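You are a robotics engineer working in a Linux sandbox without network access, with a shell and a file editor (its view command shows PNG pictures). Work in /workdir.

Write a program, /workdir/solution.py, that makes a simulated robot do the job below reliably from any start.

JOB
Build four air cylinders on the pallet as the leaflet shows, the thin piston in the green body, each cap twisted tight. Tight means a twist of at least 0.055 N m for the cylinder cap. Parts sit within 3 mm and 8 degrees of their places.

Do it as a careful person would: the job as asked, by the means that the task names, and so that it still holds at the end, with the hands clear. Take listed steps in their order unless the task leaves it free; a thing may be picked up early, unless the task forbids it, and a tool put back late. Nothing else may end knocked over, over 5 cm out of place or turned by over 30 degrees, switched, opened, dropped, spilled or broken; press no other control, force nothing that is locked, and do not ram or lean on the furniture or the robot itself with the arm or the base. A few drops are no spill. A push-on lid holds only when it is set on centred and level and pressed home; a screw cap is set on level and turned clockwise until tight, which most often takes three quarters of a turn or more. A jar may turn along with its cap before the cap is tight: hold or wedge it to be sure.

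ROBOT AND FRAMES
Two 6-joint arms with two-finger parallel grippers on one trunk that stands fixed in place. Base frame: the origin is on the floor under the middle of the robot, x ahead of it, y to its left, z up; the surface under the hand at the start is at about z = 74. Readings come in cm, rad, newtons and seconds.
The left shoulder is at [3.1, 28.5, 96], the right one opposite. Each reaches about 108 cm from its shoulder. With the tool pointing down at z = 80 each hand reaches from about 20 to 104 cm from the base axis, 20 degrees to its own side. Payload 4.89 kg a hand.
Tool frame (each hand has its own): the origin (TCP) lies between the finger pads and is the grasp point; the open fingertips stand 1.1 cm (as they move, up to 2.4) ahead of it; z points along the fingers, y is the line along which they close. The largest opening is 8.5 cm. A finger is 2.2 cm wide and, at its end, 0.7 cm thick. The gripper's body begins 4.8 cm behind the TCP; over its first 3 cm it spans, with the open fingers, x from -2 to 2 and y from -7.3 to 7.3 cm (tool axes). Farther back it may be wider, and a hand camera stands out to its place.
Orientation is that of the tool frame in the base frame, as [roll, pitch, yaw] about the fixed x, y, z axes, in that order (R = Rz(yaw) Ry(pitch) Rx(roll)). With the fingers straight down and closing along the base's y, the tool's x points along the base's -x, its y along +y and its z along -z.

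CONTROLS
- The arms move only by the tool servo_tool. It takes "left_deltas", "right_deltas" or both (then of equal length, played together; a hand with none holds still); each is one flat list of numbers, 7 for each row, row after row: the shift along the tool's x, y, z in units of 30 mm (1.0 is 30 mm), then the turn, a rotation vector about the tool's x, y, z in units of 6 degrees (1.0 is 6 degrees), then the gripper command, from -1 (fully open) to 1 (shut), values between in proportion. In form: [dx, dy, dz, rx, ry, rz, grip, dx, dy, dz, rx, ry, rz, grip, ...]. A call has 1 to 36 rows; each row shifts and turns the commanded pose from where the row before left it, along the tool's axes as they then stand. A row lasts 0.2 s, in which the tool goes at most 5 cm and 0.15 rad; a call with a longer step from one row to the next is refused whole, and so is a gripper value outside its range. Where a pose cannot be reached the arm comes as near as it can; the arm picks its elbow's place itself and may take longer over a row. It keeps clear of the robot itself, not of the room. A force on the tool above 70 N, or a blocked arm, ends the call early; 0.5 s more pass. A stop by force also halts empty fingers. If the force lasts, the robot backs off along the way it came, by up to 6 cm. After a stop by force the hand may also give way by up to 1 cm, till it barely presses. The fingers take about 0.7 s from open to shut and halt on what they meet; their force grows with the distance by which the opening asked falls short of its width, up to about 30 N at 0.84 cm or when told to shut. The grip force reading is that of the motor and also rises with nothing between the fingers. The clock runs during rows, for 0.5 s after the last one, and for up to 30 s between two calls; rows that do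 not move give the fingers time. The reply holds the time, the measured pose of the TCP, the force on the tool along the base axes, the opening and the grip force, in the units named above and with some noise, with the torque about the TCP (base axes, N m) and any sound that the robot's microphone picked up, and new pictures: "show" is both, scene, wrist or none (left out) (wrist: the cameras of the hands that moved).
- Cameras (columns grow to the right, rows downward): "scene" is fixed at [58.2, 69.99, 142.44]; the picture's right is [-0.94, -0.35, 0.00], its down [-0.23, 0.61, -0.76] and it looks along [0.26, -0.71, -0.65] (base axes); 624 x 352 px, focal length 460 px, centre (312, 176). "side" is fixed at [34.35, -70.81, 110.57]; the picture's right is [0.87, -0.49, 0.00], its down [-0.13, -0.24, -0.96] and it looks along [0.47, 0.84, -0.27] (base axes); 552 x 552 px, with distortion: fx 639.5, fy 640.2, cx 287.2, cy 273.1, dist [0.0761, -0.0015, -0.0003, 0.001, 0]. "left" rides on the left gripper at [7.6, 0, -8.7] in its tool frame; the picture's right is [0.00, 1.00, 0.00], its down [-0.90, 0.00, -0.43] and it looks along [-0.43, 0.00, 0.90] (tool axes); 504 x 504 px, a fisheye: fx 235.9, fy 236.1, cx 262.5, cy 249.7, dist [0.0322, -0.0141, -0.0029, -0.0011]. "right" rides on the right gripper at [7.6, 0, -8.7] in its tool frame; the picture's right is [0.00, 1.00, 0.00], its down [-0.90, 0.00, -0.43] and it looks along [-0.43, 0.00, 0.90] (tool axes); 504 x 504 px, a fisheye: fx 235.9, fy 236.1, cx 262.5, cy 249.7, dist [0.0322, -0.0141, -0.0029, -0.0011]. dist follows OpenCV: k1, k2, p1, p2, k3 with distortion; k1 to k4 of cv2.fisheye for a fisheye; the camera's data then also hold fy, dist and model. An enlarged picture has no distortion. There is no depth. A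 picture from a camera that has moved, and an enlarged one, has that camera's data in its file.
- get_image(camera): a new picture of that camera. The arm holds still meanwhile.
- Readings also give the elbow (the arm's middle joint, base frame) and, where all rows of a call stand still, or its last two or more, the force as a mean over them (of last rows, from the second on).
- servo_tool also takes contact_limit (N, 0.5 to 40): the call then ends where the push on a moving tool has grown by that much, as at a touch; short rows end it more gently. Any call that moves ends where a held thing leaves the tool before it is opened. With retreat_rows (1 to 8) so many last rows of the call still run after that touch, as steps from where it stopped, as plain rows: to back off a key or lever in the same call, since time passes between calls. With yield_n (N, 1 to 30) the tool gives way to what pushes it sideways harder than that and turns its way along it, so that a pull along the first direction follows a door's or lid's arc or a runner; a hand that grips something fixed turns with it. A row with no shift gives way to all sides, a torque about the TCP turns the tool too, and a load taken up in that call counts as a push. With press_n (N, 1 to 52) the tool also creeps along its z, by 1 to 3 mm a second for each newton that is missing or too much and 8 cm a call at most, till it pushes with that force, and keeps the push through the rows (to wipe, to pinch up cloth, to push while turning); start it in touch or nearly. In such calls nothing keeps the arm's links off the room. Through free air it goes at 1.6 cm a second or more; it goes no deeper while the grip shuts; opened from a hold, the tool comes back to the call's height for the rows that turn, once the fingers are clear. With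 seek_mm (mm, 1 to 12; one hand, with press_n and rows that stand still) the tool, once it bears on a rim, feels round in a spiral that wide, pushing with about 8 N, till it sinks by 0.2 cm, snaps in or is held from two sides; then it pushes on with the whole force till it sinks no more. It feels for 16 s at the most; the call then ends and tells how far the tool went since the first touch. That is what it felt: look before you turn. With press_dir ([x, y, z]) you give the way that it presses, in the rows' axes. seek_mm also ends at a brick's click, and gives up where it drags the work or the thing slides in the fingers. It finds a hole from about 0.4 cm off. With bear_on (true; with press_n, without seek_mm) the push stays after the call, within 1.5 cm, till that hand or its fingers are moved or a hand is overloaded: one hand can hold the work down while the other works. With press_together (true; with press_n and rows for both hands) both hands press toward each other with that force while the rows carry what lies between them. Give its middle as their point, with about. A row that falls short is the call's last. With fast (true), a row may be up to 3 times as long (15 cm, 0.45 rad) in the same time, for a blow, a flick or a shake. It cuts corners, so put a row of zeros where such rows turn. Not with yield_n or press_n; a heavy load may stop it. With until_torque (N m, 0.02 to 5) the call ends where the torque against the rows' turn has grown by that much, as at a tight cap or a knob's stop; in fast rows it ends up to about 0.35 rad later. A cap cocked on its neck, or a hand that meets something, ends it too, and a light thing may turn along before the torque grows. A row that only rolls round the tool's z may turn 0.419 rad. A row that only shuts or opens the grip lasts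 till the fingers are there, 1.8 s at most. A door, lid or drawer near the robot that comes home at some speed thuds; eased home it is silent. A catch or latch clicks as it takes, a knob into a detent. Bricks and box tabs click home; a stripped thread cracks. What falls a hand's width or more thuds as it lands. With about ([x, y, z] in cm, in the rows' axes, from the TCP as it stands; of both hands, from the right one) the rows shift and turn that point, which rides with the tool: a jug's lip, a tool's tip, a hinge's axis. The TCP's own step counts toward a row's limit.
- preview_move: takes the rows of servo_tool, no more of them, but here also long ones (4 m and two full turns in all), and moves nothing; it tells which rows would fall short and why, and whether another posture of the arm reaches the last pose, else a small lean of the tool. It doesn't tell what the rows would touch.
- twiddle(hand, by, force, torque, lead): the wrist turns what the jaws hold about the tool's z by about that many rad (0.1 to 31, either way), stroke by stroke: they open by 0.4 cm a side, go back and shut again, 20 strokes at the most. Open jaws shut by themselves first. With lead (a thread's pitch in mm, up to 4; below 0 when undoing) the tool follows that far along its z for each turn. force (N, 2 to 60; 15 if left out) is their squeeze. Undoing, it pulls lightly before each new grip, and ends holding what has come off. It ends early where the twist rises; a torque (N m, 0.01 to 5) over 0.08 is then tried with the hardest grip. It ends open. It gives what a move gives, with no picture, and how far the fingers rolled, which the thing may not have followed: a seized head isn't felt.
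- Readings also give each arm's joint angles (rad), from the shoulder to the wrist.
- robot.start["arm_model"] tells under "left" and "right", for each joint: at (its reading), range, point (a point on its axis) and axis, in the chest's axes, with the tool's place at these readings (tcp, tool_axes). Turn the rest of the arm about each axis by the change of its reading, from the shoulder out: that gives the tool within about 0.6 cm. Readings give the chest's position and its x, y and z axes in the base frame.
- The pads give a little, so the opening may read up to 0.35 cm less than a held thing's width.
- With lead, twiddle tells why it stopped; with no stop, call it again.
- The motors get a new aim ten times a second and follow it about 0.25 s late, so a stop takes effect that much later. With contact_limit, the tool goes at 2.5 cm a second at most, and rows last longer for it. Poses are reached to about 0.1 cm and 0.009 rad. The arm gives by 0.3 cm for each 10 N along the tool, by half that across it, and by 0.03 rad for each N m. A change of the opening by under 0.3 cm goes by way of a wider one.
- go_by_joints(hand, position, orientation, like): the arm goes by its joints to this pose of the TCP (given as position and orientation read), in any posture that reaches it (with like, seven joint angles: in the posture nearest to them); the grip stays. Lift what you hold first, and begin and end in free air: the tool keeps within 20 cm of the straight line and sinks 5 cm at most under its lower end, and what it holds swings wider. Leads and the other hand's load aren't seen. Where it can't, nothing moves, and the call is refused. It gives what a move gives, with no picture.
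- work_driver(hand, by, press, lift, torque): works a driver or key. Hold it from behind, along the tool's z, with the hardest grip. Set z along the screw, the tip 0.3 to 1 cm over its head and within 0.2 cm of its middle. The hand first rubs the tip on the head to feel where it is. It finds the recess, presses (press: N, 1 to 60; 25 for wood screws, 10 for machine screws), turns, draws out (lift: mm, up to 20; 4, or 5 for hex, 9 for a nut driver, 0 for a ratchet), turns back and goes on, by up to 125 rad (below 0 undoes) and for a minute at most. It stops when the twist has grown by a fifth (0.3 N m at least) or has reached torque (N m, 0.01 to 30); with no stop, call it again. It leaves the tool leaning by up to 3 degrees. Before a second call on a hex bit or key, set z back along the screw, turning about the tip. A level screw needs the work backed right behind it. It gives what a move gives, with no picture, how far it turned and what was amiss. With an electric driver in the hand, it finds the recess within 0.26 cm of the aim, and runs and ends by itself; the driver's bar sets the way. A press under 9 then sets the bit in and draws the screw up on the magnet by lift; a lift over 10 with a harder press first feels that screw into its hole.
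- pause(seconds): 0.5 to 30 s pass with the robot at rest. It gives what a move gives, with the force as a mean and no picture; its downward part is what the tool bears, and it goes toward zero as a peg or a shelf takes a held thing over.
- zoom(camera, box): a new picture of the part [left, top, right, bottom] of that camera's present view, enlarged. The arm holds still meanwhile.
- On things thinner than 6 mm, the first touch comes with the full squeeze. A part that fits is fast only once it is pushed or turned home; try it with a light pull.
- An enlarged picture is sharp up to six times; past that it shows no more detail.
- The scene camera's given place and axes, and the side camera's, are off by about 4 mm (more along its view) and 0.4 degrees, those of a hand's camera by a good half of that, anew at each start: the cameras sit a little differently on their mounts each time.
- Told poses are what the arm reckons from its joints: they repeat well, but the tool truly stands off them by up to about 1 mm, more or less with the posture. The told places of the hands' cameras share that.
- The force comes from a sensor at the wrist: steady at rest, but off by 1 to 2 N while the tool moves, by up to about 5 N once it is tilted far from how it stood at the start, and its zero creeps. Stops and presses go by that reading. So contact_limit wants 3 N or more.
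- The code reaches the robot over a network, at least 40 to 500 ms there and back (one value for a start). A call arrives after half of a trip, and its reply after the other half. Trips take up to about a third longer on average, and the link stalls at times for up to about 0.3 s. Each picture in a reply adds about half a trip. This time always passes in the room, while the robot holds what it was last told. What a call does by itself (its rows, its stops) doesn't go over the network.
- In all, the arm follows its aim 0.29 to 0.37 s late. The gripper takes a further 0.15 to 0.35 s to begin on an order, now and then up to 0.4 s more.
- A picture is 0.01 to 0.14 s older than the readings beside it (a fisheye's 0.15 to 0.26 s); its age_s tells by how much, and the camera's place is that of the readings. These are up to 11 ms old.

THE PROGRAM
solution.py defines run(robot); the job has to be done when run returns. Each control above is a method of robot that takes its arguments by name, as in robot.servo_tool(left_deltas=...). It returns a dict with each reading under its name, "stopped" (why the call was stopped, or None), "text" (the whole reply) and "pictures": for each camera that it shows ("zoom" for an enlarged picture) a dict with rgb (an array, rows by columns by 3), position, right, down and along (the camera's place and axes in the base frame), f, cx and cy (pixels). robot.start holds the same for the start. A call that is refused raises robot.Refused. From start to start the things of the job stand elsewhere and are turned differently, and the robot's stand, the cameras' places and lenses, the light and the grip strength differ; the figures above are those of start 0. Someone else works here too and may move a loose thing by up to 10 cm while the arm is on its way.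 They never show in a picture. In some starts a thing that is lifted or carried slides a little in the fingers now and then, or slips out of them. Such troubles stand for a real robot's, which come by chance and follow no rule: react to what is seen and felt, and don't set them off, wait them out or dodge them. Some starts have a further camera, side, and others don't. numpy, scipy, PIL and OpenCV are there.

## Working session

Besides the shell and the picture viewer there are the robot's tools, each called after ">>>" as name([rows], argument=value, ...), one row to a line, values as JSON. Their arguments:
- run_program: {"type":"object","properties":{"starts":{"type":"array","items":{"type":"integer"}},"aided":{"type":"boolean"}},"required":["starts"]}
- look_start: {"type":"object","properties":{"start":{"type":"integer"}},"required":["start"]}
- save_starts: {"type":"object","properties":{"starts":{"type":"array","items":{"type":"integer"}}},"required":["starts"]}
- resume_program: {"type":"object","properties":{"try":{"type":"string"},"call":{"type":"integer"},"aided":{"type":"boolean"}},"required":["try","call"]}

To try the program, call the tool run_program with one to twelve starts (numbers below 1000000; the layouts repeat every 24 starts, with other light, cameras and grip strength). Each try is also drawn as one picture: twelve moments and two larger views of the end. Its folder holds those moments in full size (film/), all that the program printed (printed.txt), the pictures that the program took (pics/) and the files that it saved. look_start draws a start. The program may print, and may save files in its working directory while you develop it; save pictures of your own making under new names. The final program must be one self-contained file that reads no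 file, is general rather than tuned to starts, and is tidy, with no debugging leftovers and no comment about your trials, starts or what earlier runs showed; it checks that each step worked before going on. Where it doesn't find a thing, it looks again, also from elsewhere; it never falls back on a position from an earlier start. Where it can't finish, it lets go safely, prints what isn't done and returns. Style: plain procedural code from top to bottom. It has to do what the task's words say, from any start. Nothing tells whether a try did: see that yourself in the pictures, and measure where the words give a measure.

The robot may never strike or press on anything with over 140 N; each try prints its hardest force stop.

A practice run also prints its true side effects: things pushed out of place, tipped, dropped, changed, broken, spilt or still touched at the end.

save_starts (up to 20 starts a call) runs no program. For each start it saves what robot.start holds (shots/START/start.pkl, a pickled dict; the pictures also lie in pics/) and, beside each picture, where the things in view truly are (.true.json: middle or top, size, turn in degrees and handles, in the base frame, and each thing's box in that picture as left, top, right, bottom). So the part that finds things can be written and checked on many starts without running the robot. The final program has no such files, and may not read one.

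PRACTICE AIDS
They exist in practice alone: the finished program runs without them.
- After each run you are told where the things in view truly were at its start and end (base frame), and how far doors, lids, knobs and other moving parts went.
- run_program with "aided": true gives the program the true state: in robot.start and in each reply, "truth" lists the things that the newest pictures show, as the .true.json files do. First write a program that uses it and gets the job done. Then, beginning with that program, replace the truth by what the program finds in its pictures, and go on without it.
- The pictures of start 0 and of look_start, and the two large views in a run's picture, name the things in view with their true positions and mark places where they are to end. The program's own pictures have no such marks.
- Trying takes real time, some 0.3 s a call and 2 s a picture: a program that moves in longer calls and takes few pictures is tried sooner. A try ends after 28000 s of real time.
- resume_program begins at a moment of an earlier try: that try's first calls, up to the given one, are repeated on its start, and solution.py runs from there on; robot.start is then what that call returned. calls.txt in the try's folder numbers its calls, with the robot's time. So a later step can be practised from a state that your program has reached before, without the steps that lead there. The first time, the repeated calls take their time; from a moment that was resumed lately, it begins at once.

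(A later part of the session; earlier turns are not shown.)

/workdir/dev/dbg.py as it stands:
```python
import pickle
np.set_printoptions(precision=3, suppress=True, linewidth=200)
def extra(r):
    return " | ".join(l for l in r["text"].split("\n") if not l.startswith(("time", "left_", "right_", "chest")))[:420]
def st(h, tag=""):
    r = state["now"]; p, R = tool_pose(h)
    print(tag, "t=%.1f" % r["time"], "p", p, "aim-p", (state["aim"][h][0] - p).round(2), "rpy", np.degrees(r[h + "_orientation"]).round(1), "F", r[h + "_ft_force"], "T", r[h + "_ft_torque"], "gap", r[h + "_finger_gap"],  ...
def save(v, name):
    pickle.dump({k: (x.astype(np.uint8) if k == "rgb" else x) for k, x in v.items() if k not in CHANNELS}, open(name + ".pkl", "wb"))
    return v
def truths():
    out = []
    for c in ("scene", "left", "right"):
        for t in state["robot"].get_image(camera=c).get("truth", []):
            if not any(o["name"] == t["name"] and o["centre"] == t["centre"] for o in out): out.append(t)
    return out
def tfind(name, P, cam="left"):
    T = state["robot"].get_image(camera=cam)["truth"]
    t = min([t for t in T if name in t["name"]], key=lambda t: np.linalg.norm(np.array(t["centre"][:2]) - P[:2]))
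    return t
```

View /workdir/m.png

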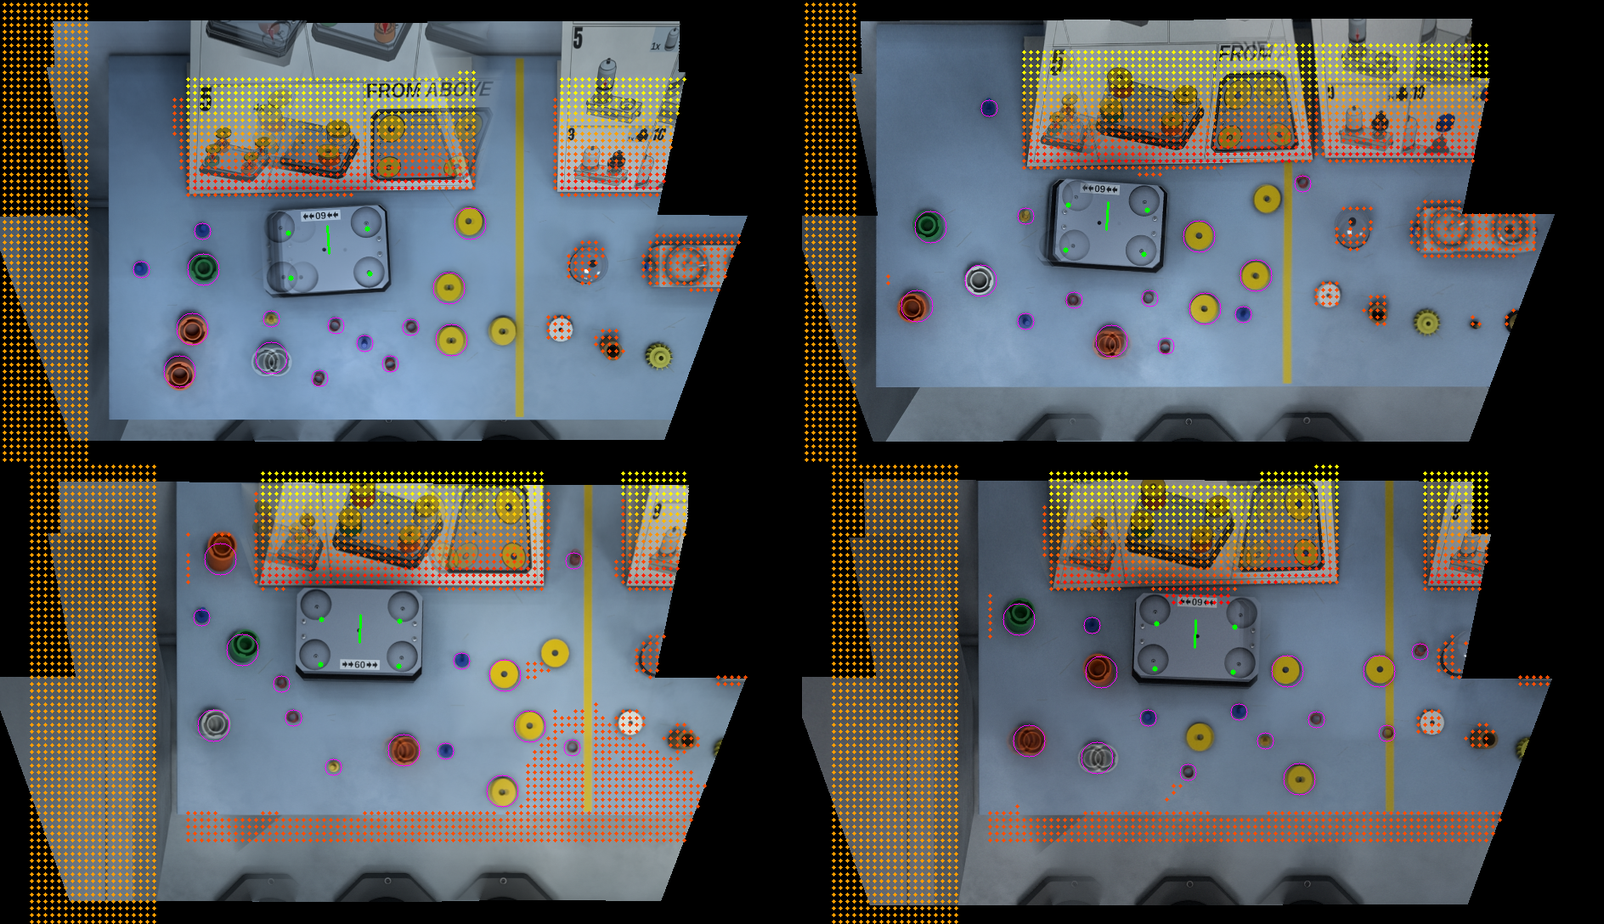

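```bash
cd /workdir; ls dev; wc -l dev/*.py; cat dev/mk2.sh; cat pr.sh
```

```text
X.npy
c1.py
c2.py
dbg.py
e1.py
e10.py
e11.py
e12.py
e2.py
e3.py
e4.py
e5.py
e6.py
e7.py
e8.py
e9.py
f1.py
f2.py
fingcal.pkl
lib0.py
mk.sh
mk2.sh
o1.py
off.py
p0_head.py
p1_vision.py
p2_models.py
p3_motion.py
p4_survey.py
rollcal.pkl
rollcal_t.pkl
t1.py
t2.py
t3.py
t4.py
t5.py
t6.py
t7.py
t8.py
vis0.py
x.py
   24 dev/c1.py
   25 dev/c2.py
   20 dev/dbg.py
   26 dev/e1.py
    4 dev/e10.py
    6 dev/e11.py
    7 dev/e12.py
   37 dev/e2.py
   22 dev/e3.py
   36 dev/e4.py
   23 dev/e5.py
   32 dev/e6.py
   30 dev/e7.py
   14 dev/e8.py
   10 dev/e9.py
   17 dev/f1.py
   46 dev/f2.py
   69 dev/lib0.py
   20 dev/o1.py
   30 dev/off.py
   42 dev/p0_head.py
  168 dev/p1_vision.py
   74 dev/p2_models.py
  111 dev/p3_motion.py
  104 dev/p4_survey.py
   21 dev/t1.py
   22 dev/t2.py
   37 dev/t3.py
   41 dev/t4.py
   11 dev/t5.py
   14 dev/t6.py
   16 dev/t7.py
   19 dev/t8.py
   38 dev/vis0.py
   84 dev/x.py
 1300 total
#!/bin/bash
cat /workdir/dev/p[0-9]_*.py /workdir/dev/dbg.py "$@" > /workdir/solution.py
#!/bin/bash
f=$(ls -d /workdir/runs/${1:-*}* | tail -1); echo $f
sed -e 's/left joints allow a turn[^]]*\]//; s/right joints allow a turn[^]]*\]//; s/the commanded pose now.*//; s/the force on the tool changed by as much as was asked/touch/g' $f/printed.txt | cut -c1-${2:-240}
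```

```bash
cd /workdir/dev; cat p0_head.py p1_vision.py p2_models.py
```

```text
import cv2
import numpy as np
from scipy import ndimage
from scipy.spatial.transform import Rotation

UP = np.array([0.0, 0.0, 1.0])
TABLE = 74.0
CAMERA_PLACE = np.array([7.6, 0.0, -8.7])
CAMERA_AXES = np.array([[0, -0.9029, -0.4299], [1, 0, 0], [0, -0.4299, 0.9029]])
EDGE_TRUST = 0.1
CHANNELS = {"grey": lambda r, g, b: (r + g + b) / 3,
            "orange": lambda r, g, b: np.minimum(r - b, 1.5 * (r - g)),
            "green": lambda r, g, b: np.minimum(g - r, 2 * (g - b)),
            "blue": lambda r, g, b: b - g,
            "yellow": lambda r, g, b: np.minimum(g - b, r - b) - np.maximum(r - g, 0) / 2,
            "red": lambda r, g, b: r - g + 2 * np.minimum(b - g, 0),
            "pale": lambda r, g, b: 2 * np.minimum(np.minimum(r, g), b) - np.maximum(np.maximum(r, g), b)}
LEAST_TINT = {"orange": 0.5, "green": 0.25, "blue": 0.55, "yellow": 0.1, "red": -0.05, "pale": 0.55}

# Each kind of part: height and radius (cm), and the channel in which it stands out.
PARTS = {"orange body": (2.5, 2.0, "orange"), "silver body": (2.5, 2.0, "pale"), "green body": (2.2, 2.0, "green"),
         "wide piston": (2.1, 0.98, "blue"), "thin piston": (2.1, 0.79, "yellow"),
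         "spring": (1.45, 0.735, "red"), "cap": (0.8, 2.0, "yellow")}
ROD = 0.385
POCKET_RADIUS = 2.07
PALLET_TOP = 78.04
POCKET_DEPTH = 0.62

# The leaflet's arrangement, in the pallet's frame: x toward the label, y to the left of that.
POCKETS = [(3.315, 5.78, "orange body"), (3.315, -5.78, "silver body"),
           (-3.315, 5.78, "green body"), (-3.315, -5.78, "orange body")]

CELL = 0.125
MAP_X, MAP_Y = np.arange(50, 118, CELL), np.arange(-56, 62, CELL)

state = {}


def unit(v):
    return v / np.maximum(np.linalg.norm(v, axis=-1, keepdims=True), 1e-9)


def project(view, points):
    q = (points - view["eye"]) @ view["axes"]
    return q[..., :2] / np.maximum(q[..., 2:], 1e-3) * view["f"] + view["centre"]


def sample(image, pixels):
    """Bilinear values at pixels; those outside the picture repeat its border."""
    return ndimage.map_coordinates(image, [pixels[..., 1], pixels[..., 0]], order=1, mode="nearest")


def channel(view, name):
    """One grey picture in which things of the named colour are bright."""
    if name not in view:
        view[name] = cv2.GaussianBlur(CHANNELS[name](*cv2.split(view["rgb"])), (0, 0), 0.7)
    return view[name]


def image_normals(view, points, along, outward):
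    """Pixels of edge points and the unit normals there, pointing to the edge's outer side."""
    pixels = project(view, points)
    t = project(view, points + 0.01 * along) - pixels
    n = unit(t[:, ::-1] * [-1, 1])
    side = np.sum((project(view, points + 0.01 * outward) - pixels) * n, axis=1)
    return pixels, n * np.where(side < 0, -1, 1)[:, None]


def placed(view, model, position, axes):
    """A model's visible edges at a pose: channel, points in its own frame, pixels and normals."""
    for name, points, along, outward in model(view, axes.T @ (view["eye"] - position)):
        pixels, normals = image_normals(view, position + points @ axes.T, along @ axes.T, outward @ axes.T)
        seen = sample(view["hidden"], pixels) == 0 if "hidden" in view else slice(None)
        yield name, points[seen], pixels[seen], normals[seen]


def best_shift(view, model, position, axes, shifts, step):
    """Of positions shifted on a grid, the one whose edges lie best on the picture's, and its score."""
    blur = max(1.0, 0.45 * step * view["f"] / np.linalg.norm(view["eye"] - position))
    slopes, total, count = {}, np.zeros(len(shifts)), 0
    for name, points, _, normals in placed(view, model, position, axes):
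        if name not in slopes:
            smooth = cv2.GaussianBlur(channel(view, name), (0, 0), blur)
            g = np.dstack(np.gradient(smooth)[::-1]) * blur
            slopes[name] = np.pad(g / (np.linalg.norm(g, axis=2, keepdims=True) + 2.0), ((1, 1), (1, 1), (0, 0)))
        g = slopes[name]
        pixels = project(view, (position + points[::2] @ axes.T) + shifts[:, None])
        u = np.clip(np.rint(pixels).astype(int) + 1, 0, np.array(g.shape[1::-1]) - 1)
        total -= np.sum(g[u[..., 1], u[..., 0]] * normals[::2], axis=(1, 2))
        count += len(points[::2])
    best = int(np.argmax(total))
    return position + shifts[best], total[best] / max(count, 1)


def find_edges(image, pixels, normals, reach):
    """Along each normal, the steepest fall within reach: its offset in pixels and its strength."""
    t = np.arange(-reach - 3, reach + 3.01, 0.5)
    profiles = sample(image, pixels[:, None] + t[None, :, None] * normals[:, None])
    fall = -2 * ndimage.gaussian_filter1d(profiles, 1.6, axis=1, order=1, mode="nearest")[:, 5:-5]
    t = t[5:-5]
    peak = (fall[:, 1:-1] >= fall[:, :-2]) & (fall[:, 1:-1] > fall[:, 2:])
    k = np.argmax(np.where(peak, fall[:, 1:-1] * (1 - 0.5 * (t[1:-1] / reach) ** 2), -1), axis=1) + 1
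    i = np.arange(len(pixels))
    a, b, c = fall[i, k - 1], fall[i, k], fall[i, k + 1]
    offset = t[k] + 0.25 * np.clip((a - c) / np.minimum(a - 2 * b + c, -1e-9), -1, 1)
    inside = np.all((pixels > 2) & (pixels < np.array(image.shape[::-1]) - 3), axis=1)
    return offset, np.where(peak[i, k - 1] & inside, b, 0)


def fit_model(views, model, position, axes, spread, reaches=(7, 4, 2.5, 2)):
    """Refine a pose until the model's edges lie on the pictures' edges.

    spread: how far the pose may be off, as three shifts (cm) and three turns (rad) in the base axes.
    Returns the pose and the share of the edges that was found.
    """
    spread = np.array(spread, float)
    total = np.zeros(6)
    for reach in reaches:
        rows, offsets, weights = [], [], []
        for view in views:
            for name, points, pixels, normals in placed(view, model, position, axes):
                offset, strength = find_edges(channel(view, name), pixels, normals, reach)
                arms = points @ axes.T
                moves = [e + 0 * arms for e in np.eye(3)] + [np.cross(e, arms) for e in np.eye(3)]
                rows.append(np.column_stack([
                    np.sum((project(view, position + arms + 1e-4 * m) - pixels) * normals, axis=1) / 1e-4
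                    for m in moves]))
                offsets.append(offset)
                weights.append(np.clip(strength / 2.5 - 0.2, 0, 1))
        rows, offsets, weights = np.vstack(rows), np.concatenate(offsets), np.concatenate(weights)
        step = np.zeros(6)
        for scale in np.geomspace(reach, reach / 4, 6):
            w = weights / (1 + ((offsets - rows @ step) / scale) ** 2) ** 2 * EDGE_TRUST
            step = np.linalg.solve(rows.T @ (rows * w[:, None]) + np.diag(spread ** -2.0),
                                   rows.T @ (w * offsets) - total / spread ** 2)
        total += step
        position = position + step[:3]
        axes = Rotation.from_rotvec(step[3:]).as_matrix() @ axes
    tolerance = max(1.3, 0.02 * views[0]["f"] / np.linalg.norm(views[0]["eye"] - position))
    found = (np.abs(offsets - rows @ step) < tolerance) & (weights > 0.15)
    return position, axes, float(np.sum(found) / max(len(found), 20))


def ring(name, radius, height, sign=1, eye=None, side=0, count=72):
    """A level circle, bright inside (sign 1) or outside; side 1 keeps the arc that faces the eye, -1 the rest."""
    a = np.arange(count) * 2 * np.pi / count
    out = np.column_stack([np.cos(a), np.sin(a), 0 * a])
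    if side:
        out = out[side * (out @ eye - radius) > 0]
    return name, out * radius + [0, 0, height], np.cross(UP, out), out * sign


def flanks(name, radius, low, high, eye, count=10):
    """The two straight lines of an upright cylinder's outline."""
    reach = np.hypot(eye[0], eye[1])
    count = count if reach > radius + 2 else 0
    half = np.arccos(min(1.0, radius / reach))
    a = np.arctan2(eye[1], eye[0]) + np.repeat([-half, half], count)
    out = np.column_stack([np.cos(a), np.sin(a), 0 * a])
    return name, out * radius + np.outer(np.tile(np.linspace(low, high, count), 2), UP), UP + 0 * out, out


def tip_depth(gap):
    """How far the fingertips stand ahead of the TCP at an opening."""
    return np.sqrt(5.7 ** 2 - (gap / 2 - 0.58) ** 2) - 3.27


def finger_model(view, eye):
    """The edges of the two finger pads in the tool frame, at the opening of that view."""
    inner, base = view["gap"] / 2 + 0.004, tip_depth(view["gap"]) - 3.70
    edges = []
    for s in (-1, 1):
        for x, y, z, outward in ((1.095, 0.159, np.linspace(0.2, 3.0, 20), (0, -s, 0)),
                                 (1.095, 0.666, np.linspace(0.2, 2.3, 20), (0, s, 0)),
                                 (-1.095, 0.0, np.linspace(0.3, 3.0, 20), (0, s, 0)),
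                                 (1.095, np.linspace(0.25, 0.6, 8), 0.0, (0, 0, -1)),
                                 (1.095, np.linspace(0.05, 0.6, 10), 3.381, (0, 0, -1))):
            points = np.column_stack(np.broadcast_arrays(x, s * (inner + y), base + z))
            outward = outward + 0 * points
            edges.append(("grey", points, np.cross(outward, [1, 0, 0]), outward))
    return edges


def grid(step, *ranges):
    """Shifts on a grid that reaches so far along x, y and z."""
    lines = [np.arange(-np.floor(r / step), np.floor(r / step) + 1) * step for r in ranges]
    return np.stack(np.meshgrid(*lines), axis=-1).reshape(-1, 3)


def mount_from_fingers(views):
    """The camera's true place and axes in the tool frame, from pictures given in that frame."""
    position, axes = np.zeros(3), np.eye(3)
    for step, reach in ((0.12, 0.85), (0.04, 0.2)):
        position, _ = best_shift(views[0], finger_model, position, axes, grid(step, reach, reach, reach), step)
    position, axes, found = fit_model(views, finger_model, position, axes, [0.5] * 3 + [0.005] * 3, (10, 7, 4, 3, 2))
    return axes.T @ (views[0]["eye"] - position), axes.T @ views[0]["axes"], found


def finger_mask(view, position, axes, gap):
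    """The part of a hand camera's picture that the fingers cover."""
    mask = np.zeros(view["rgb"].shape[:2], np.uint8)
    tip = tip_depth(gap)
    for s in (-1, 1):
        corners = np.array([[x, s * (gap / 2 + y), tip + z] for x in (-1.15, 1.15)
                            for y, z in ((-0.03, 0.03), (0.75, 0.03), (-0.03, -3.8), (2.4, -3.8), (1.6, -1.5))])
        pixels = project(view, position + corners @ axes.T)
        cv2.fillConvexPoly(mask, cv2.convexHull(np.rint(pixels).astype(np.int32)), 255)
    return mask


def body_edges(kind, eye):
    top, radius, colour = PARTS[kind]
    bore = 0.885 if kind == "green body" else 1.075
    return [ring("grey", 1.232, top - 0.03), ring("grey", 1.722, top - 0.01, -1), ring("grey", bore, top - 0.02, -1),
            ring(colour, radius, top - 0.02)]


def piston_edges(kind, eye):
    _, radius, colour = PARTS[kind]
    name, points, along, outward = ring(colour, radius, 0.39, 1, eye, -1)
    sight = eye - points
    reach = np.clip(-np.sum(points[:, :2] * sight[:, :2], axis=1) / np.sum(sight[:, :2] ** 2, axis=1), 0,
                    1.7 / sight[:, 2])
    clear = np.linalg.norm((points + reach[:, None] * sight)[:, :2], axis=1) > ROD
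    edges = [(name, points[clear], along[clear], outward[clear]), ring(colour, radius, 0.03, 1, eye, 1)]
    if np.hypot(eye[0], eye[1]) > 0.42 * eye[2]:
        edges.append(ring(colour, ROD, 2.03, 1, eye, -1, 36))
    return edges


def spring_edges(kind, eye):
    """Both sides of the coiled wire."""
    turns = np.linspace(0, 4.5, 130)
    a = 2 * np.pi * turns
    wire = np.column_stack([0.685 * np.cos(a), 0.685 * np.sin(a), np.interp(turns, [0.55, 3.95], [0.07, 1.4])])
    along = unit(np.gradient(wire, axis=0))
    across = unit(np.cross(along, eye - wire))
    return [("red", wire + 0.05 * s * across, along, s * across) for s in (-1, 1)]


def cap_edges(kind, eye):
    return [ring("yellow", 2.0, 0.76, 1, count=108), ring("yellow", 0.5, 0.78, -1, count=36)]


def part_model(kind):
    """The edges of a part that stands upright with the middle of its foot at the origin."""
    edges = {"body": body_edges, "piston": piston_edges, "spring": spring_edges, "cap": cap_edges}[kind.split()[-1]]
    return lambda view, eye: edges(kind, eye)


def pocket_model(view, eye):
    return [ring("grey", POCKET_RADIUS, 0, -1)]


def turned(angle):
    return Rotation.from_rotvec(angle * UP).as_matrix()


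def fit_part(views, kind, position, axes, reach, spread):
    """Search a part within reach of a position, then fit it: its foot, its axes and the share found."""
    model = part_model(kind)
    spins = np.arange(16) * np.pi / 8 if kind == "spring" else [0.0]
    step = max(0.04, reach / 12)
    shifts = grid(step, reach, reach, 0)
    tries = [(*best_shift(views[0], model, position, axes @ turned(a), shifts, step), a) for a in spins]
    if step > 0.04:
        position = max(tries, key=lambda t: t[1])[0]
        return fit_part(views, kind, position, axes, min(0.4, 2.5 * step), spread)
    position, _, spin = max(tries, key=lambda t: t[1])
    return fit_model(views, model, position, axes @ turned(spin), [*spread, 0.5 if kind == "spring" else 1e-4])


def pallet_model(view, eye):
    """The sides of the pallet's top plate and the rims of its pockets, from the middle of that plate."""
    edges = []
    for outward, half, length in (([1, 0, 0], 5.5, 7.0), ([0, 1, 0], 8.3, 4.2)):
        for s in (-1, 1):
            out = s * np.tile(outward, (int(6 * length), 1))
            along = np.cross(UP, out)
            edges.append(("grey", half * out + np.linspace(-length, length, len(out))[:, None] * along, along, out))
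    name, points, along, outward = ring("grey", POCKET_RADIUS, 0, -1, count=40)
    return edges + [(name, points + [x, y, 0], along, outward) for x, y, _ in POCKETS]
```

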